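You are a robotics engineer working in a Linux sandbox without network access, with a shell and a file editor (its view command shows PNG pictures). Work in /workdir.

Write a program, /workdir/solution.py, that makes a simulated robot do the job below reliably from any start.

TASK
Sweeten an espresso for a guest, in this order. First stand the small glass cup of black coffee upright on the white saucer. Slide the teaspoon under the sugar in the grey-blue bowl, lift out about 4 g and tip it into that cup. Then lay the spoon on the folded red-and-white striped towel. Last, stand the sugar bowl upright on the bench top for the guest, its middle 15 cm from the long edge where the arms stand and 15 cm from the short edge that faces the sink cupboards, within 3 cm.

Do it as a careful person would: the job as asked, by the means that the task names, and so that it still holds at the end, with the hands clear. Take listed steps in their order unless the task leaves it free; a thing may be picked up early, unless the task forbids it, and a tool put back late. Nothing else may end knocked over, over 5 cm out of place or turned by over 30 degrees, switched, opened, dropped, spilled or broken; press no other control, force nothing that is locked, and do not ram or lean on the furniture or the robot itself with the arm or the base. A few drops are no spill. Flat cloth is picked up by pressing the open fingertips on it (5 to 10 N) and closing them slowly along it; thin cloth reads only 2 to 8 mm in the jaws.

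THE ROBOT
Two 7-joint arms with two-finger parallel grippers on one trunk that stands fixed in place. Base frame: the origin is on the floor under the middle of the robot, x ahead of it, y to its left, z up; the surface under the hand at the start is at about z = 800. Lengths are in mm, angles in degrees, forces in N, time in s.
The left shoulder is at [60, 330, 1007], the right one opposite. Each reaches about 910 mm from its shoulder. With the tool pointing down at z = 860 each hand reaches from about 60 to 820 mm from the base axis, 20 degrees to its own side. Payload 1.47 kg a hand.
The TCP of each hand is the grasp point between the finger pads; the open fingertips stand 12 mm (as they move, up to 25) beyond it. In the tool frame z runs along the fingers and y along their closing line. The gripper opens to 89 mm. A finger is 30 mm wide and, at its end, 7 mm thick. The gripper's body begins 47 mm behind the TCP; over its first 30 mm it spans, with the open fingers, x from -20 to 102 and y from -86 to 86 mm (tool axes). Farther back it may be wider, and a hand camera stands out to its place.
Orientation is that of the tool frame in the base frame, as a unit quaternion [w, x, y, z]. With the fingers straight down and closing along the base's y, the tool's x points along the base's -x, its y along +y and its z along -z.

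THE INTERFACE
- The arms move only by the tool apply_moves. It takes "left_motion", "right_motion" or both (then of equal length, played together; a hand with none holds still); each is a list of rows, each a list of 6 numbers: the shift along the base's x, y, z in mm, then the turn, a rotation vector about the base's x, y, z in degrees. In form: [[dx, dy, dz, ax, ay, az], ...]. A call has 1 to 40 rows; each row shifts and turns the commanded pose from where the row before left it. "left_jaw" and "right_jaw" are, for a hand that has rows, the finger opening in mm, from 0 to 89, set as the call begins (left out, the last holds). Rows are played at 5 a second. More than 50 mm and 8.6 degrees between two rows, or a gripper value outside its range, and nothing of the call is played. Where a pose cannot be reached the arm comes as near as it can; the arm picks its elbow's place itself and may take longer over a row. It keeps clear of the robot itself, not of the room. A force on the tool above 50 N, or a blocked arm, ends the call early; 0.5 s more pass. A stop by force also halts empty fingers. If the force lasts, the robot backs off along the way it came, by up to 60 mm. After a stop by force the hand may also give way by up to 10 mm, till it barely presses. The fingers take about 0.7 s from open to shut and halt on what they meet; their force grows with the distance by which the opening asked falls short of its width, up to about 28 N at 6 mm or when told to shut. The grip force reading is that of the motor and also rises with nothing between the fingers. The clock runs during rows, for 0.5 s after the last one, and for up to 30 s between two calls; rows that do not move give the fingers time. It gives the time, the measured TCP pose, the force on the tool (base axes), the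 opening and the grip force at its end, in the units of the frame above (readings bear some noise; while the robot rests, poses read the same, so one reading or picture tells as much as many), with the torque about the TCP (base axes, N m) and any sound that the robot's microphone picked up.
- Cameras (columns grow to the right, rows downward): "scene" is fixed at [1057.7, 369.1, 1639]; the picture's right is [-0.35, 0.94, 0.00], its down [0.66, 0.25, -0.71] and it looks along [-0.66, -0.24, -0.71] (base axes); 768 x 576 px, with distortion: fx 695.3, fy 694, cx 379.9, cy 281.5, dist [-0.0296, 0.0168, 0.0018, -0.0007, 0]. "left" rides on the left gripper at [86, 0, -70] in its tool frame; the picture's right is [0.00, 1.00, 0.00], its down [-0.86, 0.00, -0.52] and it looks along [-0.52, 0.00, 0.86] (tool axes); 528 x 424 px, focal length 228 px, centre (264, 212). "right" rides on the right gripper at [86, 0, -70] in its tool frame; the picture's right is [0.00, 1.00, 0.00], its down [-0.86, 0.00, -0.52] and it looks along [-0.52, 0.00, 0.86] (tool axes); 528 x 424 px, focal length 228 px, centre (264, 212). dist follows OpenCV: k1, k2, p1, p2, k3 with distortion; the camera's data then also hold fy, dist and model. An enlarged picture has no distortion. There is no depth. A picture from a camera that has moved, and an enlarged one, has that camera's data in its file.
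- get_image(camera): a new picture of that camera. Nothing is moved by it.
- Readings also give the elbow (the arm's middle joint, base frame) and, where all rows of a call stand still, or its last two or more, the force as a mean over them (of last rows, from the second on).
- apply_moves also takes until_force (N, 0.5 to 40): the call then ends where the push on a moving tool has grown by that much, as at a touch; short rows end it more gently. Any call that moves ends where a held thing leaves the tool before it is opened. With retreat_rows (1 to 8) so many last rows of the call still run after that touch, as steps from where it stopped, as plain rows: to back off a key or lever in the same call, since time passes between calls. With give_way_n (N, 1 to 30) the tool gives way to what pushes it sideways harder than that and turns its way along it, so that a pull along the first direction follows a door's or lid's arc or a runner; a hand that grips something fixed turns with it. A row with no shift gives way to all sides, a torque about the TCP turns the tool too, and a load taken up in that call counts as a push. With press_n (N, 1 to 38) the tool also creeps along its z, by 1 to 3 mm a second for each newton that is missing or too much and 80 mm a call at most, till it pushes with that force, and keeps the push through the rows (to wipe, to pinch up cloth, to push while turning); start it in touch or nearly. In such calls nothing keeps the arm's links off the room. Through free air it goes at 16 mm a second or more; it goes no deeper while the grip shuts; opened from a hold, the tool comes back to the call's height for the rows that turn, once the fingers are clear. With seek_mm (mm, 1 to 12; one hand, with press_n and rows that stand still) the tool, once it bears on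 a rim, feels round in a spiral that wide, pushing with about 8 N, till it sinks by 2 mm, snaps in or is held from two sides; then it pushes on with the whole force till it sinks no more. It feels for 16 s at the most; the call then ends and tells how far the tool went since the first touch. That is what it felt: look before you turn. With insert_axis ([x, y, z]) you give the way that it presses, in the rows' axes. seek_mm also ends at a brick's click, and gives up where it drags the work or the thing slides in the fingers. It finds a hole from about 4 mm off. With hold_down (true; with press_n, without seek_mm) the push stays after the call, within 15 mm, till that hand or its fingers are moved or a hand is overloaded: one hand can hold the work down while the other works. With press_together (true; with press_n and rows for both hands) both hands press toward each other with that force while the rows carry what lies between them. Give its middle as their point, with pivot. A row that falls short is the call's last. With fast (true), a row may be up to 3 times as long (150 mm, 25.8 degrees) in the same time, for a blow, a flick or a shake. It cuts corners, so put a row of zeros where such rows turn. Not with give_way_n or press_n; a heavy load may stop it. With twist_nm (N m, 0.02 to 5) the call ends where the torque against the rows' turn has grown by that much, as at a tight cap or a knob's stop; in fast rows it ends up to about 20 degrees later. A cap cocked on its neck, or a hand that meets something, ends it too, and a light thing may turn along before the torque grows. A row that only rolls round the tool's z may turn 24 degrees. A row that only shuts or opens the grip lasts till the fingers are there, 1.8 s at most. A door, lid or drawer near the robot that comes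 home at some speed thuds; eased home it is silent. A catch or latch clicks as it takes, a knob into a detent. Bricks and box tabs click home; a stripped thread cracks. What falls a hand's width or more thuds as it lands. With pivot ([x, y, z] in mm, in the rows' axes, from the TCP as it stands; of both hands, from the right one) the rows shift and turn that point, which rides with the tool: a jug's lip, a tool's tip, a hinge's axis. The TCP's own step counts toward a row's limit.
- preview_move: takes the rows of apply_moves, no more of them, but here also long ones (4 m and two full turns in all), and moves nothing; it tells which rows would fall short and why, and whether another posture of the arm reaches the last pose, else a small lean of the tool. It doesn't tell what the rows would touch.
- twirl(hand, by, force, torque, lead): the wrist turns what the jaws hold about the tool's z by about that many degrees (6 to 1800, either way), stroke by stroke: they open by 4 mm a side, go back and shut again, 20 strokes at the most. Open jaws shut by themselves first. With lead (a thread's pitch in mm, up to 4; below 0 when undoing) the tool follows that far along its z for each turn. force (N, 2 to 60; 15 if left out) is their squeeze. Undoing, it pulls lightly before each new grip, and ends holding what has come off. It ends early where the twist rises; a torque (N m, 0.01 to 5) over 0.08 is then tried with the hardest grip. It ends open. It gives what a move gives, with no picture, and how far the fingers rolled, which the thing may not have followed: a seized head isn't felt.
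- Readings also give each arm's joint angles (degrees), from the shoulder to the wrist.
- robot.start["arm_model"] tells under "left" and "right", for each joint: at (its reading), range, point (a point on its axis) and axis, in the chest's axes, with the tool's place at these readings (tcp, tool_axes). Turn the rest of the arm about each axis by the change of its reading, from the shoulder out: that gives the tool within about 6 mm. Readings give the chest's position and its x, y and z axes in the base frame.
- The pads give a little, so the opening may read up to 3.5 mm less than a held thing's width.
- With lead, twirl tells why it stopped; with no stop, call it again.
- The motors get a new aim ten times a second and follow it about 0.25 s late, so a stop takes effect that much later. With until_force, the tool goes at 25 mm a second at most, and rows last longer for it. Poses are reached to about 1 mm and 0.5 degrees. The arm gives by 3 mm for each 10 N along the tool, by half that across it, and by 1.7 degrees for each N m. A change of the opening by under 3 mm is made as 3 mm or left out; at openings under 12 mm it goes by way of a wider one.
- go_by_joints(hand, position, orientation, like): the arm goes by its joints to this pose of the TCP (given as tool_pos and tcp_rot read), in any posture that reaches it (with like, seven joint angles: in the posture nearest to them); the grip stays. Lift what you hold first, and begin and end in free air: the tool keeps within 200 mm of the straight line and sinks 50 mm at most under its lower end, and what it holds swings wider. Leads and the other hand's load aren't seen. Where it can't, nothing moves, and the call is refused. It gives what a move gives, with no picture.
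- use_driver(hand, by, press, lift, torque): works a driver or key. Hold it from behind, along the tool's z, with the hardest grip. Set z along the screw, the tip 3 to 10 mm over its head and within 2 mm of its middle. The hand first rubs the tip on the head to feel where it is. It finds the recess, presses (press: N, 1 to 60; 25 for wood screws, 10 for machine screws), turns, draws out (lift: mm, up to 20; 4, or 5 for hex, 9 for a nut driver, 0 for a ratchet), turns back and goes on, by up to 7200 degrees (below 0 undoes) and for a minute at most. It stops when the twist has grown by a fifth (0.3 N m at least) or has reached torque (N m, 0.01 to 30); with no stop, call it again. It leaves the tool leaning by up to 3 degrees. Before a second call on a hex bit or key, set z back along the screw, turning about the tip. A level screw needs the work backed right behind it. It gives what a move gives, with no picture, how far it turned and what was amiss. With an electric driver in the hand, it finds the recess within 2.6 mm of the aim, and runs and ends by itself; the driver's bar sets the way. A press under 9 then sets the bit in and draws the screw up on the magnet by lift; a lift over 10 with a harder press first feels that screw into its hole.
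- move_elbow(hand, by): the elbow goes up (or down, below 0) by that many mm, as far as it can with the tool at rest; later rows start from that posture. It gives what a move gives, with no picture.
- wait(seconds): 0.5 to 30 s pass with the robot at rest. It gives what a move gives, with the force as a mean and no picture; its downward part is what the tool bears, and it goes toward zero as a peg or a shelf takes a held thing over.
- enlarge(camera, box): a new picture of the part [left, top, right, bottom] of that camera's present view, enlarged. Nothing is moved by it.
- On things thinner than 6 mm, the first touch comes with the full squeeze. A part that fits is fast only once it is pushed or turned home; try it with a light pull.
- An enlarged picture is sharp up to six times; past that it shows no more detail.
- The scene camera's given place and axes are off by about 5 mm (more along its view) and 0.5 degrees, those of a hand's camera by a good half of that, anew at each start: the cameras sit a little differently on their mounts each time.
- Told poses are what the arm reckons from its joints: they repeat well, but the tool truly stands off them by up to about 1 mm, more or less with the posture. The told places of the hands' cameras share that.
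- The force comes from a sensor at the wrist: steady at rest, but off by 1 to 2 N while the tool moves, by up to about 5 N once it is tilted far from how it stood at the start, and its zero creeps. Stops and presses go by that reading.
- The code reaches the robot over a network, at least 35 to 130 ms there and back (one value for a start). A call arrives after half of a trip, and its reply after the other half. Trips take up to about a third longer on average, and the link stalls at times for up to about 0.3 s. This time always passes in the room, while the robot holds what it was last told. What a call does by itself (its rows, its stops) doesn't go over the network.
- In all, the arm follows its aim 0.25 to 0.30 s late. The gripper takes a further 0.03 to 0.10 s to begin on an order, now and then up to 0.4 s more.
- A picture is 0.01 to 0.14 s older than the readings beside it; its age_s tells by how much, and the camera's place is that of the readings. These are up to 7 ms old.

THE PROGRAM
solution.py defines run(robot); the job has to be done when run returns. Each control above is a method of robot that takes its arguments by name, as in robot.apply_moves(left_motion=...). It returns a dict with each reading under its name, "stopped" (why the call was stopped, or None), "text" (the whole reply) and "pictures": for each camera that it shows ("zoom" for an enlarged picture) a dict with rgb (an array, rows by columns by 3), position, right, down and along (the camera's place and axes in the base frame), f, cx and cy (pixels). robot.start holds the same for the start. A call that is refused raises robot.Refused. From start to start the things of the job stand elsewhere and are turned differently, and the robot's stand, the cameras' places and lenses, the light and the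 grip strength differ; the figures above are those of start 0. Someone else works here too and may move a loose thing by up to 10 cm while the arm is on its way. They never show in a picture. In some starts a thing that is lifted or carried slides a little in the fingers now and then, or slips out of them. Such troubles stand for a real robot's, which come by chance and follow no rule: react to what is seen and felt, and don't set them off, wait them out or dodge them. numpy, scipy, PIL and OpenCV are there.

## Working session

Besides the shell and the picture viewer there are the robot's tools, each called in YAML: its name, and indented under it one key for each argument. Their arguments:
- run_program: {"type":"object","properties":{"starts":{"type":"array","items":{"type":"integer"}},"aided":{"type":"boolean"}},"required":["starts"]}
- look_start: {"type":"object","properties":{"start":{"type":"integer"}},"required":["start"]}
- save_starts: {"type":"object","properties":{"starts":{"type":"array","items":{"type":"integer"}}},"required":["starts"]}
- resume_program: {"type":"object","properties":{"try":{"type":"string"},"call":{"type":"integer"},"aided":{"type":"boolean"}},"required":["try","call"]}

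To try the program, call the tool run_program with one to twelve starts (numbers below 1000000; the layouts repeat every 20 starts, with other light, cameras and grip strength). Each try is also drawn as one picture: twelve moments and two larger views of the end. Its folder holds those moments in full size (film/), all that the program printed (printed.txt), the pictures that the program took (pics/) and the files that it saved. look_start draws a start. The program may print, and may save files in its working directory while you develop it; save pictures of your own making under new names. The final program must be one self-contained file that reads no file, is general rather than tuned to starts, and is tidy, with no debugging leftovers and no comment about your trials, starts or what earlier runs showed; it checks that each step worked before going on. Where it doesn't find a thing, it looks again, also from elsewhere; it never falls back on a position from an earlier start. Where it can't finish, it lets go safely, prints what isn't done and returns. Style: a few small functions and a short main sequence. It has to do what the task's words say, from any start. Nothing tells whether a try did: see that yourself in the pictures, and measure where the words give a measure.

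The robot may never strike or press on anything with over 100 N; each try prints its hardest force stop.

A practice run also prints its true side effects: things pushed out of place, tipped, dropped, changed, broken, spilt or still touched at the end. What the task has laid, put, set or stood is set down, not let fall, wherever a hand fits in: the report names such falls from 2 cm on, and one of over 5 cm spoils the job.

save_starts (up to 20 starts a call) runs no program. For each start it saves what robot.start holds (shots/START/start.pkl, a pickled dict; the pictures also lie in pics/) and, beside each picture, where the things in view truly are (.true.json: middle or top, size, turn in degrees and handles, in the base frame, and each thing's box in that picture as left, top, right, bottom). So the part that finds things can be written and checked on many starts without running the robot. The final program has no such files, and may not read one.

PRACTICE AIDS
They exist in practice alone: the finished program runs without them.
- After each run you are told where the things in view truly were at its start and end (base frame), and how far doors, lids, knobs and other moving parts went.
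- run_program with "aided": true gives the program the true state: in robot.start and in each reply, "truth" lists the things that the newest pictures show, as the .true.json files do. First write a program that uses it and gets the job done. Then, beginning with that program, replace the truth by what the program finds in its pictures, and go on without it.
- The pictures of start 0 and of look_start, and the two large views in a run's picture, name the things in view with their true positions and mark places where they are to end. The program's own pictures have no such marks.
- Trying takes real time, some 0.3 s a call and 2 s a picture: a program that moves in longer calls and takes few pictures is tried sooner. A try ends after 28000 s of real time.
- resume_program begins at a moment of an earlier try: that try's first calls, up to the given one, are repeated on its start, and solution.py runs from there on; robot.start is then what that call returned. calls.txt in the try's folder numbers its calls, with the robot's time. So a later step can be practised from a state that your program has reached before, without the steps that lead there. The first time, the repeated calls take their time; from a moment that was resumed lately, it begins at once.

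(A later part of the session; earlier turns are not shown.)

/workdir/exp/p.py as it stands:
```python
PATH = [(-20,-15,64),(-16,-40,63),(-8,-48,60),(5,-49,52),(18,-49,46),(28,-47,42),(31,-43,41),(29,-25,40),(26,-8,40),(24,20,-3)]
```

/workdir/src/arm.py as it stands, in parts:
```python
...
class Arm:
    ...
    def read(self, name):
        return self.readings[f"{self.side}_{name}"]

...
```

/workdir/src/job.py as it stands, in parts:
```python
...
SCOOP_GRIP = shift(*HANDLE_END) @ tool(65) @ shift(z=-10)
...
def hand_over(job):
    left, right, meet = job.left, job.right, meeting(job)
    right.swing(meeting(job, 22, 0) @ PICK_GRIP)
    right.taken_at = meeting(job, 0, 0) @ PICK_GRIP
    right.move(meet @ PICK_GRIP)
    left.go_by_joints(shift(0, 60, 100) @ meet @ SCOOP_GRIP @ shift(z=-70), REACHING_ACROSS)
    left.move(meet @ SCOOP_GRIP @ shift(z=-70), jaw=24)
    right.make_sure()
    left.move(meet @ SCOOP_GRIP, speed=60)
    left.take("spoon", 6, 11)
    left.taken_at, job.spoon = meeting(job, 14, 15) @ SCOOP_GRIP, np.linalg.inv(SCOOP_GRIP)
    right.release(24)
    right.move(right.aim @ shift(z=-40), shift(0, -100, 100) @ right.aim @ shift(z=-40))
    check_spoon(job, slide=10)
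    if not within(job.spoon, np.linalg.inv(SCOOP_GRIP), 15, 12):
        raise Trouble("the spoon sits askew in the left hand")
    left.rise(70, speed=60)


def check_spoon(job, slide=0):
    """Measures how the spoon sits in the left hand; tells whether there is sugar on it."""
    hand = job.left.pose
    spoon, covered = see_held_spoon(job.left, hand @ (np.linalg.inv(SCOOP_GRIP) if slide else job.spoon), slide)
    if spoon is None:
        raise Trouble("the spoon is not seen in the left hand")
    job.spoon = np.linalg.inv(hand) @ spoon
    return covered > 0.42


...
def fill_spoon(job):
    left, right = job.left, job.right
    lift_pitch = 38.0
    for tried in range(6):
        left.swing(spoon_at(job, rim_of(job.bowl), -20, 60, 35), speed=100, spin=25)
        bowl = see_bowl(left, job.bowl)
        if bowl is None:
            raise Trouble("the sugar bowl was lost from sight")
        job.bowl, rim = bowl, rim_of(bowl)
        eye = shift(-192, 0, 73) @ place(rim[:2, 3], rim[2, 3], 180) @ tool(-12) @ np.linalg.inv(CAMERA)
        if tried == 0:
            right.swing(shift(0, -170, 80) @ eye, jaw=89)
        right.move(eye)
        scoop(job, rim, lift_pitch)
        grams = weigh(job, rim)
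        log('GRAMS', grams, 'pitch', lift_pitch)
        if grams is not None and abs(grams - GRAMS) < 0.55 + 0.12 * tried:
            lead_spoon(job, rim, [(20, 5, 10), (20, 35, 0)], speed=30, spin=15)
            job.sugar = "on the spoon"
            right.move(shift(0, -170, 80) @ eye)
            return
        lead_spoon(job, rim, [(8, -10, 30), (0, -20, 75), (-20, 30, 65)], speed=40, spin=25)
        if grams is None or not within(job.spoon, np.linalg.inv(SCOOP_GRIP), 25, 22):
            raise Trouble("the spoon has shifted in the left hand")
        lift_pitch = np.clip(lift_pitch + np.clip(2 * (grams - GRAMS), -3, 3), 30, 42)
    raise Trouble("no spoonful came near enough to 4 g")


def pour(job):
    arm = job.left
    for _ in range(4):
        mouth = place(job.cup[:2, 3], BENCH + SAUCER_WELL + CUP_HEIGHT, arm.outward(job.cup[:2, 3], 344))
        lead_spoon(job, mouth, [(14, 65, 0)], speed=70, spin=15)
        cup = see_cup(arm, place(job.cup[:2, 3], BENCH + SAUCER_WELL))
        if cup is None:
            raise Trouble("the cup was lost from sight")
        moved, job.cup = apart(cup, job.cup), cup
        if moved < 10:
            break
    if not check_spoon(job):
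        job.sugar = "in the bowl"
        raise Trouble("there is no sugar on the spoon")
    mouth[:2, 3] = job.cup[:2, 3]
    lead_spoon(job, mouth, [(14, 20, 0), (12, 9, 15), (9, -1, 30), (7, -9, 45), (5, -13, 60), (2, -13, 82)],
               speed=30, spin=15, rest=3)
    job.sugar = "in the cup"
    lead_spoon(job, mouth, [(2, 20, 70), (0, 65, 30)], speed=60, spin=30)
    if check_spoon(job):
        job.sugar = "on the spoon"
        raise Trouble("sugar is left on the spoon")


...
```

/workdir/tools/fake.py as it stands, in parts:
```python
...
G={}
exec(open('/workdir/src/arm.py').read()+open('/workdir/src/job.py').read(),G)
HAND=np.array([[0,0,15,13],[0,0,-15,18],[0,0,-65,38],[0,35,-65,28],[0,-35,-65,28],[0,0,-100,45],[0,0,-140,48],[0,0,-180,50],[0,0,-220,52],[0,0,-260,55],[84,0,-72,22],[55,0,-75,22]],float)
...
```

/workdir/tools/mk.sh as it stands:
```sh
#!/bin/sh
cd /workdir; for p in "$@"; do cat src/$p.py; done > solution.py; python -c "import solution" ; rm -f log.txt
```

View /workdir/view/a.png

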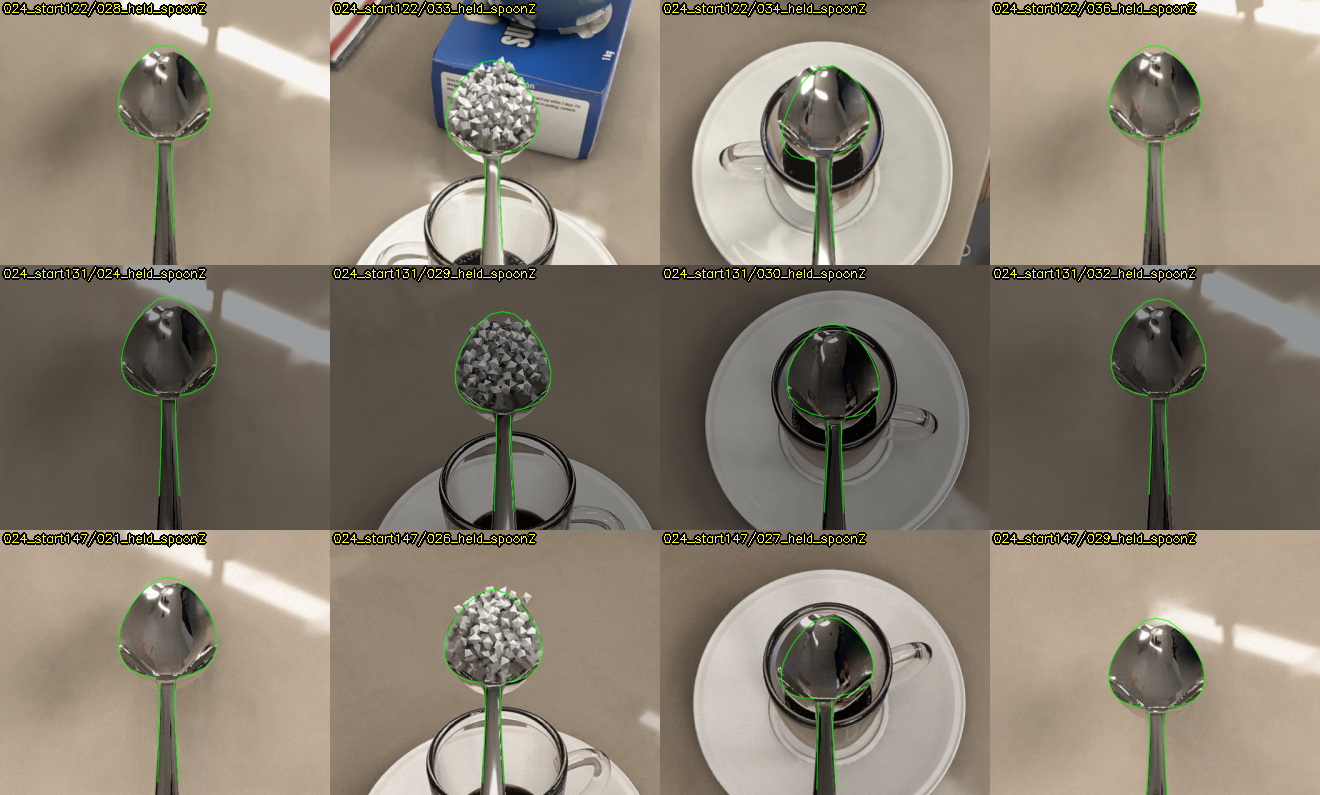

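```bash
cd /workdir; python - <<'EOF'
import re
s=open('src/job.py').read()
s=s.replace("[(2, 20, 70), (0, 65, 30)], speed=60, spin=30","[(2, 20, 70), (8, 65, 30), (14, 65, 0)], speed=60, spin=30")
s=s.replace("return covered > 0.42","return covered > 0.48")
s=s.replace("np.linalg.inv(SCOOP_GRIP), 15, 12)","np.linalg.inv(SCOOP_GRIP), 22, 24)")
s=s.replace("np.linalg.inv(SCOOP_GRIP), 25, 22)","np.linalg.inv(SCOOP_GRIP), 28, 30)")
open('src/job.py','w').write(s)
EOF
tools/mk.sh arm fit see debug job benchpour
```

```text
(no output)
```

run_program:
  starts: [7,27,47]
  aided: true

```text
start 7: the program crashed; ended at 378 s after 149 calls; force stops 0; side effects: spilled 4 ml or g; teaspoon was dropped, not set down; something was spilt; picture: runs/028_start7/film.png
truly, at the start (base frame, mm): small glass cup middle [700.0, 472.0, 838.0], turned -160.0 degrees; saucer middle [433.0, 385.0, 810.0], turned 20.0 degrees; teaspoon middle [412.0, -246.0, 807.0], turned 156.0 degrees; sugar bowl middle [450.0, -50.0, 883.0], turned -90.0 degrees; folded tea towel middle [647.0, -90.0, 808.0], turned 5.0 degrees; coffee bench front top [470.0, 520.0, 800.0], turned -90.0 degrees; sugar box middle [450.0, -50.0, 827.0], turned -90.0 degrees
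truly, at the end (base frame, mm): small glass cup middle [700.0, 472.0, 838.0], turned -160.0 degrees; saucer middle [433.0, 385.0, 810.0], turned 20.0 degrees; teaspoon middle [595.0, 240.0, 807.0], turned -20.0 degrees; sugar bowl middle [450.0, -50.0, 883.0], turned -90.0 degrees; folded tea towel middle [647.0, -90.0, 808.0], turned 5.0 degrees; coffee bench front top [470.0, 520.0, 800.0], turned -90.0 degrees; cup size dial middle [682.0, 745.0, 1063.0], turned to -50.0 degrees (shut -50.0, open 50.0); steam machine brew button middle [688.0, 747.0, 1031.0], slid to -0.0 (shut 0.0, open 2.0); sugar box middle [450.0, -50.0, 827.0], turned -90.0 degrees; used vanilla coffee capsule middle [667.0, 687.0, 814.0], turned -86.0 degrees; double-wall glass mug middle [857.0, 463.0, 852.0], turned -6.0 degrees
truly, parts that move: milk spout turns from 0 (shut) to 75 (open) degrees: 0 at the start, 0 to 0 on the way, 0 at the end; froth dial turns from -60 (shut) to 60 (open) degrees: 60 at the start, 60 to 60 on the way, 60 at the end; latte machine capsule lid turns from 0 (shut) to 85 (open) degrees: -0 at the start, -0 to -0 on the way, -0 at the end; cup size dial turns from -50 (shut) to 50 (open) degrees: -50 at the start, -50 to -50 on the way, -50 at the end; steam machine brew button slides from 0 (shut) to 2 (open) mm: -0 at the start, -0 to -0 on the way, -0 at the end
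pitch 39.4 gauge 4.4265625 area 146.125 rec 14
The left hand did not get where it was sent.
The spoon was not found.
The right hand did not get where it was sent.
The spoon was not found.
The spoon was not found.
The spoon was not found.
Traceback (most recent call last):
  File "solution.py", line 1014, in run
    job = Job(robot); survey(job); attempt(job, calib, 6)
                                   ~~~~~~~^^^^^^^^^^^^^^^
  File "solution.py", line 960, in attempt
    raise Trouble("every attempt failed")
<run_path>.Trouble: every attempt failed

start 27: the program crashed; ended at 380 s after 152 calls; force stops 0; side effects: teaspoon was dropped, not set down; something was spilt; picture: runs/028_start27/film.png
truly, at the start (base frame, mm): small glass cup middle [700.0, 472.0, 838.0], turned -160.0 degrees; saucer middle [433.0, 385.0, 810.0], turned 20.0 degrees; teaspoon middle [412.0, -246.0, 807.0], turned 156.0 degrees; sugar bowl middle [450.0, -50.0, 883.0], turned -90.0 degrees; folded tea towel middle [647.0, -90.0, 808.0], turned 5.0 degrees; coffee bench front top [470.0, 520.0, 800.0], turned -90.0 degrees; sugar box middle [450.0, -50.0, 827.0], turned -90.0 degrees; cup size dial middle [682.0, 745.0, 1063.0], turned to -50.0 degrees (shut -50.0, open 50.0); steam machine brew button middle [688.0, 747.0, 1031.0], slid to -0.0 (shut 0.0, open 2.0); folding cup shelf middle [651.0, 828.0, 945.0], turned to 92.0 degrees (shut 0.0, open 92.0); used vanilla coffee capsule middle [667.0, 687.0, 814.0], turned -86.0 degrees; steam wand middle [721.0, 757.0, 940.0], turned to 0.0 degrees (shut 0.0, open 72.0); steam machine capsule lid middle [727.0, 807.0, 1105.0], turned to -0.0 degrees (shut 0.0, open 100.0)
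truly, at the end (base frame, mm): small glass cup middle [700.0, 472.0, 838.0], turned -160.0 degrees; saucer middle [433.0, 385.0, 810.0], turned 20.0 degrees; teaspoon middle [604.0, 218.0, 807.0], turned -30.0 degrees; sugar bowl middle [450.0, -50.0, 883.0], turned -90.0 degrees; folded tea towel middle [647.0, -90.0, 808.0], turned 5.0 degrees; coffee bench front top [470.0, 520.0, 800.0], turned -90.0 degrees; cup size dial middle [682.0, 745.0, 1063.0], turned to -50.0 degrees (shut -50.0, open 50.0); steam machine brew button middle [688.0, 747.0, 1031.0], slid to -0.0 (shut 0.0, open 2.0); sugar box middle [450.0, -50.0, 827.0], turned -90.0 degrees; used vanilla coffee capsule middle [667.0, 687.0, 814.0], turned -86.0 degrees; double-wall glass mug middle [857.0, 463.0, 852.0], turned -6.0 degrees
truly, parts that move: cup size dial turns from -50 (shut) to 50 (open) degrees: -50 at the start, -50 to -50 on the way, -50 at the end; steam machine brew button slides from 0 (shut) to 2 (open) mm: -0 at the start, -0 to -0 on the way, -0 at the end; folding cup shelf turns from 0 (shut) to 92 (open) degrees: 92 at the start, 92 to 92 on the way, 92 at the end; steam wand turns from 0 (shut) to 72 (open) degrees: 0 at the start, 0 to 0 on the way, 0 at the end; steam machine capsule lid turns from 0 (shut) to 100 (open) degrees: -0 at the start, -0 to -0 on the way, -0 at the end; froth dial turns from -60 (shut) to 60 (open) degrees: 60 at the start, 60 to 60 on the way, 60 at the end; latte machine capsule lid turns from 0 (shut) to 85 (open) degrees: -0 at the start, -0 to -0 on the way, -0 at the end; latte button slides from 0 (shut) to 2 (open) mm: -0 at the start, -0 to -0 on the way, -0 at the end
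pitch 39.4 gauge 3.715625 area 89.25 rec 14
The left hand did not get where it was sent.
The spoon was not found.
The spoon was not found.
The spoon was not found.
The spoon was not found.
The spoon was not found.
Traceback (most recent call last):
  File "solution.py", line 1014, in run
    job = Job(robot); survey(job); attempt(job, calib, 6)
                                   ~~~~~~~^^^^^^^^^^^^^^^
  File "solution.py", line 960, in attempt
    raise Trouble("every attempt failed")
<run_path>.Trouble: every attempt failed

start 47: the program crashed; ended at 345 s after 166 calls; force stops 0; side effects: spilled 4 ml or g; something was spilt; picture: runs/028_start47/film.png
truly, at the start (base frame, mm): small glass cup middle [700.0, 472.0, 838.0], turned -160.0 degrees; saucer middle [433.0, 385.0, 810.0], turned 20.0 degrees; teaspoon middle [412.0, -246.0, 807.0], turned 156.0 degrees; sugar bowl middle [450.0, -50.0, 883.0], turned -90.0 degrees; folded tea towel middle [647.0, -90.0, 808.0], turned 5.0 degrees; coffee bench front top [470.0, 520.0, 800.0], turned -90.0 degrees; sugar box middle [450.0, -50.0, 827.0], turned -90.0 degrees; cup size dial middle [682.0, 745.0, 1063.0], turned to -50.0 degrees (shut -50.0, open 50.0); steam machine brew button middle [688.0, 747.0, 1031.0], slid to -0.0 (shut 0.0, open 2.0); folding cup shelf middle [651.0, 829.0, 945.0], turned to 92.0 degrees (shut 0.0, open 92.0)
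truly, at the end (base frame, mm): small glass cup middle [700.0, 472.0, 838.0], turned -160.0 degrees; saucer middle [433.0, 385.0, 810.0], turned 20.0 degrees; teaspoon middle [542.0, 52.0, 807.0], turned -20.0 degrees; sugar bowl middle [450.0, -50.0, 883.0], turned -90.0 degrees; folded tea towel middle [647.0, -90.0, 808.0], turned 5.0 degrees; coffee bench front top [470.0, 520.0, 800.0], turned -90.0 degrees; cup size dial middle [682.0, 745.0, 1063.0], turned to -50.0 degrees (shut -50.0, open 50.0); steam machine brew button middle [688.0, 747.0, 1031.0], slid to -0.0 (shut 0.0, open 2.0); sugar box middle [450.0, -50.0, 827.0], turned -90.0 degrees; used vanilla coffee capsule middle [667.0, 687.0, 814.0], turned -86.0 degrees; double-wall glass mug middle [857.0, 463.0, 852.0], turned -6.0 degrees
truly, parts that move: cup size dial turns from -50 (shut) to 50 (open) degrees: -50 at the start, -50 to -50 on the way, -50 at the end; steam machine brew button slides from 0 (shut) to 2 (open) mm: -0 at the start, -0 to -0 on the way, -0 at the end; folding cup shelf turns from 0 (shut) to 92 (open) degrees: 92 at the start, 92 to 92 on the way, 92 at the end; froth dial turns from -60 (shut) to 60 (open) degrees: 60 at the start, 60 to 60 on the way, 60 at the end; latte machine capsule lid turns from 0 (shut) to 85 (open) degrees: -0 at the start, -0 to -0 on the way, -0 at the end; latte button slides from 0 (shut) to 2 (open) mm: -0 at the start, -0 to -0 on the way, -0 at the end; long coffee button slides from 0 (shut) to 2 (open) mm: -0 at the start, -0 to -0 on the way, -0 at the end
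The spoon slipped out of the left hand.
The spoon slipped out of the right hand.
pitch 38.5 gauge 3.9671875 area 109.375 rec 29
The spoon slipped out of the left hand.
The right hand did not get where it was sent.
The right hand did not get where it was sent.
The right hand did not get where it was sent.
Traceback (most recent call last):
  File "solution.py", line 1014, in run
    job = Job(robot); survey(job); attempt(job, calib, 6)
                                   ~~~~~~~^^^^^^^^^^^^^^^
  File "solution.py", line 960, in attempt
    raise Trouble("every attempt failed")
<run_path>.Trouble: every attempt failed
```

```bash
cd /workdir; for s in 7 27 47; do echo == $s; grep -v "fit\|   rec" runs/028_start$s/log.txt | awk '/SEE heap/{n++} n>=2{print; k++} k>22{exit}' | cut -c1-170; done
```

```text
== 7
SEE heap [-0.1  0.  -0.4] [-0.   0.2 -0. ] 4.43 [-1.4  1.   0.3]
   97.7 l [451.  63. 942.] h -90 F [-0.1, 0.8, 0.1] w 8.8 [ 105  -40  -84  142   47   28 -118] ez 1235 
   102.9 l [598. 174. 945.] h -21 F [0.1, 0.7, 1.4] w 8.8 [130 -78 -84 139  40 -69 -99] ez 1073 
   105.6 l [631. 166. 906.] h -23 F [0.3, 0.4, 0.6] w 8.8 [ 153  -69  -89   89   91  -72 -138] ez 1113 
   109.8 l [634. 224. 937.] h -24 F [0.9, -0.3, 0.1] w 8.8 [ 175  -72  -91   35   98  -96 -173] ez 1095 
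TROUBLE the left hand did not get where it was sent
   110.8 r [357. -50. 935.] h 180 F [0.1, -0.1, 0.4] w 88.7 [ 108  -28  -56  138  -40   57 -104] ez 1280 
   112.2 r [346. -50. 983.] h 180 F [0.2, -0.1, 0.3] w 88.7 [ 106  -32  -49  134  -38   66 -104] ez 1274 
   113.3 r [ 346.  -50. 1010.] h 180 F [0.4, -0.1, 0.1] w 88.7 [ 107  -33  -48  131  -37   71 -105] ez 1271 
   117.9 r [ 464. -424. 1048.] h 32 F [0.0, 0.3, 0.8] w 88.7 [ 45 -50 -53 135 -25  56 -27] ez 1221 
   119.0 l [632. 224. 947.] h -24 F [0.2, -0.4, -0.3] w 8.8 [ 176  -71  -94   33  101  -96 -174] ez 1101 
   120.2 l [632. 224. 947.] h -24 F [0.1, -0.3, 0.0] w 16.8 [ 176  -71  -94   33  101  -96 -174] ez 1101 
   121.1 l [630. 224. 957.] h -24 F [0.2, -0.2, 0.4] w 16.8 [ 176  -69  -96   33  104  -96 -174] ez 1106 
   121.9 l [630. 224. 961.] h -24 F [0.3, -0.3, -0.1] w 16.8 [ 176  -69  -97   33  105  -96 -174] ez 1108 
   124.1 l [ 451.  388. 1047.] h -46 F [0.2, 0.1, 0.7] w 88.7 [ 109  -81  -50  112  114  -94 -175] ez 1086 
STEP calib
   126.3 r [ 451. -168. 1048.] h 63 F [-0.2, 0.8, 1.5] w 88.7 [ 71 -40 -48 136 -15  51 -30] ez 1253 
SEE bowl [451.7 -49.1 854. ] 0 err [1.7 0.9]
   129.0 r [ 447. -327. 1048.] h 59 F [-0.3, 0.9, 1.2] w 88.7 [ 58 -54 -53 135 -22  63 -41] ez 1206 
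SEE spoon None
   140.2 r [ 578. -162. 1048.] h 18 F [0.0, 0.3, 0.3] w 88.7 [ 64  -9 -44 121 -11  38   8] ez 1302 
SEE spoon None
   151.9 r [ 415. -182. 1048.] h 83 F [-0.1, 1.1, 1.2] w 88.7 [ 75 -48 -50 135 -15  62 -48] ez 1227 
== 27
SEE heap [ 0.4  0.  -0. ] [-0.  0. -0.] 3.72 [-3.  -0.9 -0.3]
   97.2 l [449.  64. 942.] h -90 F [0.4, -2.4, -0.6] w 8.8 [ 105  -46  -86  143   47   27 -120] ez 1214 
   102.4 l [597. 172. 945.] h -21 F [0.5, -1.3, -0.5] w 8.8 [ 130  -90  -82  140   30  -74 -105] ez 1015 
   105.1 l [629. 165. 906.] h -23 F [0.1, -0.6, -0.6] w 8.8 [ 150  -76  -82   97   80  -75 -133] ez 1084 
   109.5 l [637. 198. 941.] h -24 F [-0.1, -0.3, -0.5] w 8.8 [ 175  -72  -90   41   98  -93 -167] ez 1099 
TROUBLE the left hand did not get where it was sent
   110.5 r [357. -48. 934.] h 180 F [-0.1, -0.2, -0.4] w 88.8 [ 103  -24  -52  139  -36   55 -107] ez 1287 
   112.0 r [346. -48. 983.] h 180 F [0.3, 0.0, -0.3] w 88.8 [ 101  -29  -46  135  -34   64 -107] ez 1281 
   113.0 r [ 346.  -48. 1010.] h 180 F [0.0, -0.2, 0.0] w 88.8 [ 101  -30  -43  131  -33   68 -108] ez 1280 
   117.6 r [ 464. -422. 1048.] h 32 F [-0.7, -0.5, -0.3] w 88.8 [ 42 -47 -52 135 -22  55 -30] ez 1232 
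   118.6 l [636. 199. 948.] h -24 F [-0.2, -0.2, -0.8] w 8.8 [ 175  -71  -90   40   98  -94 -168] ez 1102 
   119.9 l [636. 200. 948.] h -24 F [-0.2, 0.0, -0.6] w 16.8 [ 175  -71  -90   40   98  -94 -168] ez 1102 
   121.1 l [629. 201. 972.] h -24 F [-0.4, -0.6, -0.3] w 16.8 [ 175  -69  -89   40   99  -96 -168] ez 1113 
   121.9 l [628. 202. 981.] h -24 F [-0.4, -0.6, -0.1] w 16.8 [ 176  -67  -92   38  101  -96 -169] ez 1118 
   124.0 l [ 448.  390. 1048.] h -46 F [0.0, -1.3, -0.5] w 88.8 [ 108  -81  -49  112  114  -94 -175] ez 1086 
STEP calib
   126.4 r [ 450. -167. 1048.] h 63 F [-0.2, 0.4, 0.1] w 88.8 [ 68 -39 -46 136 -12  50 -33] ez 1258 
SEE bowl [450.6 -52.6 854. ] 0 err [ 0.6 -2.6]
   129.8 r [ 448. -326. 1048.] h 59 F [-0.4, -0.4, -0.3] w 88.8 [ 55 -50 -52 135 -18  62 -43] ez 1220 
SEE spoon None
   140.9 r [ 579. -164. 1048.] h 18 F [-0.6, 0.1, -0.7] w 88.8 [ 59  -9 -39 122 -10  37   7] ez 1303 
SEE spoon None
   152.8 r [ 414. -182. 1047.] h 83 F [-0.4, -0.2, 0.0] w 88.8 [ 71 -46 -48 136 -11  61 -51] ez 1237 
== 47
SEE heap [ 1.  -0.   0.4] [-0.  -0.2 -0. ] 3.97 [-4.   0.9  0.8]
   216.0 l [450.  64. 943.] h -90 F [0.5, -0.8, -2.2] w 8.7 [ 104  -57  -84  150   26   11 -116] ez 1173 
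   221.1 l [590. 170. 946.] h -24 F [0.2, 0.1, -2.3] w 0.0 [132 -65 -91 142  35 -68 -95] ez 1130 stopped in row 23 (left hand): the held thing left the tool; the commande
TROUBLE the spoon slipped out of the left hand
   222.4 l [590. 170. 946.] h -24 F [0.2, -0.2, -2.0] w 8.0 [132 -65 -91 142  35 -68 -95] ez 1130 
   223.8 l [546. 183. 966.] h -24 F [0.2, 0.0, -2.2] w 8.0 [125 -63 -83 151  39 -71 -94] ez 1145 
   225.1 l [ 547.  182. 1010.] h -24 F [0.0, 0.2, -2.5] w 8.0 [122 -60 -74 148  49 -68 -98] ez 1166 
   227.1 l [ 450.  389. 1048.] h -46 F [0.4, -0.6, -0.7] w 88.5 [ 108  -81  -49  111  114  -95 -176] ez 1086 
   228.2 r [356. -51. 934.] h -180 F [0.3, -0.1, -0.1] w 88.9 [  56  -15   -8  141  -15   47 -123] ez 1303 
   230.4 r [346. -51. 982.] h -180 F [0.5, 0.0, 0.1] w 88.9 [  56  -20   -7  137  -14   56 -123] ez 1300 
   231.5 r [ 345.  -50. 1010.] h -180 F [0.4, -0.6, -0.1] w 88.9 [  56  -21   -7  133  -13   61 -124] ez 1299 
   236.2 r [ 464. -424. 1047.] h 33 F [1.0, -0.2, 0.1] w 88.9 [ 13 -31 -31 136   7  52 -53] ez 1282 
STEP calib
   238.5 r [ 450. -168. 1048.] h 64 F [0.9, -1.0, -0.3] w 88.9 [ 32 -26 -16 136  17  51 -56] ez 1292 
SEE bowl [450.  -49.3 854. ] 0 err [0.  0.7]
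   241.9 r [ 448. -327. 1048.] h 59 F [0.7, -0.5, -0.2] w 88.9 [ 23 -32 -30 135  11  60 -68] ez 1281 
SEE spoon None
   252.2 r [ 580. -162. 1048.] h 18 F [0.3, 0.0, 0.5] w 88.9 [ 19  -6  -1 121   0  37   0] ez 1304 
SEE spoon [543.5  54.5 800. ] -19 err [1.5 2.5]
   263.2 r [556.  21. 970.] h -11 F [0.0, 0.6, -0.1] w 22.0 [ 38  58   6  27 -15 114  50] ez 1117 
TROUBLE the right hand did not get where it was sent
   264.6 l [ 450.  389. 1048.] h -46 F [0.6, -0.4, -0.6] w 88.5 [ 108  -81  -50  111  114  -95 -176] ez 1086 
   265.6 l [ 450.  388. 1046.] h -46 F [0.3, -0.5, -0.9] w 88.5 [ 108  -81  -50  112  114  -94 -175] ez 1086 
```

```bash
cd /workdir; for r in 024_start122 024_start131 024_start147; do echo == $r; grep -v "fit\|   rec" runs/$r/log.txt | awk '/^bottom/{n++} n>=1{print; k++} /STEP lay/{exit}' | cut -c1-120; done; cat tools/fake.py | head -80; ls exp tools
```

```text
== 024_start122
bottom -46.93283879171349
   133.0 l [501.   9. 940.] h -90 F [-3.0, 0.5, 1.9] w 8.8 [  68   12  -49  122   73   58 -115] ez 1286 
   134.9 l [490.  11. 939.] h -87 F [-3.0, 0.6, 2.3] w 8.8 [  66   17  -51  119   74   70 -104] ez 1278 
   heap area 125.5625 65.72365760803223 244.32067626953125
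SEE heap [-0.7  0.   0.4] [ 0.  -0.2  0. ] 4.17 [-1.3  0.7  0.7]
   136.5 l [490.  10. 931.] h -87 F [-3.2, 0.4, 2.0] w 8.8 [  65   18  -50  119   75   70 -104] ez 1276 
   heap area 140.75 75.0712833404541 248.79898376464845
SEE heap [ 0.4  0.  -0.3] [0.  0.2 0. ] 4.36 [-1.   0.8  0.9]
GRAMS 4.359375 pitch 38.0
   139.2 l [501.  14. 943.] h -90 F [-3.5, 0.6, 2.9] w 8.8 [  61   15  -48  124   87   70 -128] ez 1281 
   140.8 r [ 407. -271. 1014.] h -180 F [0.0, 0.0, -0.1] w 88.9 [  62  -47  -39  141  -36   70 -140] ez 1238 
   144.7 l [442. 231. 944.] h -74 F [-3.5, 0.8, 2.3] w 8.8 [  46  -21  -57  150   61   55 -127] ez 1291 
SEE cup [474.9 116.4 806. ] -76 err [-0.1 -1.5]
SEE held_spoon [ 2.8 -0.7 -0. ] [ 0.  -1.8 -0. ] 0.76 [-0.8  1.4  0.4]
   153.7 l [ 470.  136. 1001.] h -74 F [0.9, 0.2, -0.8] w 8.8 [ 36   7  -4 102 -12  85 -39] ez 1292 
   156.5 l [ 442.  229. 1011.] h -74 F [-2.1, -0.5, 0.7] w 8.8 [ 30 -28 -27 141  23  54 -82] ez 1288 
SEE held_spoon [ 2.8 -2.5 -0. ] [  0.   -0.8 -13.3] 0.28 [-1.5  1.9  2.3]
STEP lay_spoon
== 024_start131
bottom -48.89852749910733
   145.7 l [500.   7. 940.] h -91 F [0.0, 1.2, 0.1] w 8.8 [  70   11  -49  123   71   54 -116] ez 1288 
   147.7 l [488.   7. 940.] h -88 F [0.1, 1.1, 0.0] w 8.8 [  68   15  -51  120   72   67 -104] ez 1281 
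   heap area 105.25 81.44840240478516 253.50896728515625
SEE heap [-0.5  0.  -3.9] [0.  2.3 0. ] 3.92 [-0.9 -1.   1.6]
   149.3 l [488.   7. 932.] h -87 F [0.1, 0.9, -0.1] w 8.8 [  67   16  -50  121   75   67 -108] ez 1279 
   heap area 111.5625 75.98738479614258 252.06470458984376
SEE heap [ 2.2 -0.   0.1] [-0. -0.  0.] 3.99 [-4.  -1.7  1.9]
GRAMS 3.99453125 pitch 38.0
   151.9 l [500.  13. 942.] h -90 F [0.1, 0.8, 0.3] w 8.8 [  62   14  -48  126   89   68 -132] ez 1282 
   153.5 r [ 408. -272. 1014.] h 180 F [-0.2, 0.1, 0.1] w 88.9 [ 175   35 -167  143    7   59 -176] ez 1276 
   160.3 l [446. 445. 942.] h -41 F [-0.1, 0.5, 0.2] w 8.8 [  25  -29  -65  151   57   44 -126] ez 1274 
SEE cup [540.1 365.2 806. ] -146 err [2.7 0.3]
SEE held_spoon [4.1 1.4 0. ] [-0.  -3.7 -0.4] 0.88 [-2.6 -2.7 -0. ]
   170.2 l [ 525.  377. 1002.] h -41 F [0.0, 0.3, 0.2] w 8.8 [ 12  11 -12  97 -11  88 -40] ez 1284 
   173.0 l [ 450.  442. 1011.] h -41 F [0.0, 0.4, 0.0] w 8.8 [  6 -27 -32 139  18  52 -76] ez 1288 
SEE held_spoon [4.1 2.  0. ] [-0.  -2.7  3.2] 0.39 [-3.5 -1.7  1.2]
STEP lay_spoon
== 024_start147
bottom -46.4514128893469
   127.7 l [449.  57. 938.] h -91 F [0.8, 0.0, 0.3] w 8.9 [ 102  -25  -77  140   43   31 -105] ez 1278 
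   129.9 l [438.  58. 938.] h -87 F [0.7, 0.3, 0.2] w 8.9 [105 -23 -84 137  44  42 -95] ez 1279 
   heap area 119.75 70.66880989074707 217.90452911376954
SEE heap [ 0.9  0.  -5.3] [0.  3.1 0. ] 4.1 [-1.5  1.9  0.6]
   131.4 l [438.  58. 930.] h -87 F [0.9, 0.2, -0.2] w 8.9 [107 -26 -86 138  46  39 -99] ez 1272 
   heap area 117.75 66.70014572143555 204.6035556030274
SEE heap [-0.4 -0.   0.4] [-0.  -0.3  0. ] 4.07 [-0.7  1.9  0.1]
GRAMS 4.071875 pitch 38.0
   134.0 l [450.  63. 942.] h -90 F [0.8, 0.3, 0.0] w 8.9 [ 105  -43  -86  142   49   29 -121] ez 1225 
   135.6 r [ 354. -219. 1014.] h -180 F [0.5, 0.2, 0.2] w 88.8 [  63  -50  -29  146  -31   72 -131] ez 1231 
   142.4 l [352. 472. 943.] h -47 F [1.2, -0.7, 0.3] w 8.9 [  14  -48  -76  154   24   55 -116] ez 1213 
SEE cup [431.1 387.2 806. ] 143 err [-0.6  0.1]
SEE held_spoon [-0.9 -0.4 -0. ] [-0.1  1.8 -0.6] 0.74 [-0.9  0.9  0.5]
   151.2 l [418. 402. 997.] h -48 F [0.6, 0.3, -0.1] w 8.9 [  2 -14  -5 126 -14  78 -47] ez 1304 
   154.0 l [ 354.  472. 1008.] h -48 F [0.5, -0.2, 0.8] w 8.9 [  0 -44 -41 147  11  62 -86] ez 1247 
SEE held_spoon [-0.9 -1.8 -0. ] [-0.2  7.5 -6.6] 0.36 [-4.5  1.7  3.2]
STEP lay_spoon
"""Kinematic dry run: singular values, reach, clearances."""
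import sys; sys.path.insert(0,'/workdir/tools')
from kin import *
from mont import load, truth
G={}
exec(open('/workdir/src/arm.py').read()+open('/workdir/src/job.py').read(),G)
HAND=np.array([[0,0,15,13],[0,0,-15,18],[0,0,-65,38],[0,35,-65,28],[0,-35,-65,28],[0,0,-100,45],[0,0,-140,48],[0,0,-180,50],[0,0,-220,52],[0,0,-260,55],[84,0,-72,22],[55,0,-75,22]],float)
class Fake:
    def __init__(s,i,jit=None):
        S=load(i); s.start={k:v for k,v in S.items() if k!='pictures'}; s.K={a:Kin(a) for a in('left','right')}
        s.q={a:np.array(S[a+'_joint angles']) for a in s.K}; s.cmd={a:s.K[a].fk(s.q[a])[0] for a in s.K}; s.w={a:89 for a in s.K}
        s.t=truth(i); s.bowl=np.array(s.t['sugar bowl']['centre'][:2]); s.box=s.bowl.copy(); s.stat={}; s.next=0; s.time=0; s.start.update(s.rd(None))
    def rd(s,st):
        r={'stopped':st}
        for a in s.K:
            T=s.K[a].fk(s.q[a])[0]; x,y,z,w=Rotation.from_matrix(T[:3,:3]).as_quat()
            r.update({a+'_tool_pos':T[:3,3],a+'_tcp_rot':[w,x,y,z],a+'_width':s.w[a],a+'_joint angles':s.q[a]})
        return r
    def note(s,k,v):
        import inspect
        if k not in s.stat or v<s.stat[k][0]: s.stat[k]=(round(v),s.where)
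    def apply_moves(s,until_force=None,**o):
        import traceback
        fr=[f for f in traceback.extract_stack() if f.filename=='<string>' and f.name in('seat_cup','pick_spoon','hand_over','fill_spoon','scoop','pour','hand_back','lay_spoon','serve_bowl','survey','sweeten')][-1]; s.where=f'{fr.name}:{fr.lineno}'
        a='left' if 'left_motion' in o else 'right'; b='left' if a=='right' else 'right'; rows=np.array(o[a+'_motion']); K=s.K[a]
        assert np.linalg.norm(rows[:,:3],axis=1).max()<=50 and np.linalg.norm(rows[:,3:],axis=1).max()<=8.6
        if a+'_jaw' in o: s.w[a]=o[a+'_jaw'] or (56 if fr.name=='seat_cup' else 7)
        touch=until_force and until_force<8
        if touch: rows=rows[:int(len(rows)*.6)]
        s.time+=len(rows)/5+.6
        for row in rows:
            s.cmd[a]=advance(s.cmd[a],row); s.q[a],e=K.high(s.q[a],s.cmd[a],2); T=K.fk(s.q[a])[0]
            s.note('sv '+a[0],K.sv(s.q[a])); s.note('err',-e); s.note('lim',min((s.q[a]-K.rng[:,0]).min(),(K.rng[:,1]-s.q[a]).min()))
            P=apply(T,HAND[:,:3]); Q=apply(s.K[b].fk(s.q[b])[0],HAND[:,:3])
            s.note('hands',(np.linalg.norm(P[:,None]-Q,axis=2)-HAND[:,3,None]-HAND[:,3]).min())
            if fr.name!='serve_bowl':
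                s.note('bowl',(np.hypot(np.maximum(np.linalg.norm(P[:,:2]-s.bowl,axis=1)-46,0),np.maximum(P[:,2]-912,0))-HAND[:,3]).min())
                s.note('box',(np.linalg.norm(np.maximum(np.c_[np.abs(P[:,:2]-s.box)-(56,85),P[:,2]-854],0),axis=1)-HAND[:,3]).min())
        return s.rd('touch' if touch else None)
def dry(i):
    R=Fake(i); t=R.t; c=t['small glass cup']; sa=np.array(t['saucer']['centre'][:2]); sp=t['teaspoon']
    cup=place(np.array(c['centre'][:2])-13*unit(c['yaw']),800,c['yaw'])
    G.update(log=lambda*a:0,BOWL_RIM=912.,see_corner=lambda a:R.box+(-120,-380),see_saucer=lambda a,n=None:sa,see_cup=lambda a,n=None:cup if n is None else n,
      see_bowl=lambda a,n=None:place(R.bowl,854) if n is None else n,see_spoon=lambda a,n=None:place(sp['centre'],800,sp['yaw']) if n is None else n,
      see_towel=lambda a,n=None:np.array(t['folded tea towel']['centre'][:2]),see_held_spoon=lambda a,h:h,see_grams=lambda a,s:4,see_sugar_left=lambda a,h:False,print=lambda *a:0)
    job=G['Job'](R)
    try:
        for st,_,_ in G['STEPS']: st(job)
    except G['Trouble'] as e: print('TROUBLE',e,R.where,R.q)
    print(i,round(R.time),' '.join(f'{k}={v[0]}@{v[1]}' for k,v in sorted(R.stat.items())))
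for i in map(int,sys.argv[1:]) if len(sys.argv)>1 else range(20): dry(i)
exp:
b1.py
b2.py
c1.py
c2.py
c3.py
c4.py
cal1.py
common.py
d1.py
d2.py
dbg.py
e1.py
e2.py
e3.py
e4.py
e5.py
e6.py
e7.py
g1.py
h1.py
h2.py
hcommon.py
job_v1.py
p.py
s1.py
s2.py
s3.py
svmap.py
t1.py
t2.py
t3.py
t4.py
t5.py
t6.py
t7.py
v1.py

tools:
ana.py
base.py
clear.py
core.py
count.py
fake.py
kin.py
m.py
mk.sh
mont.py
rec.py
v.py
```

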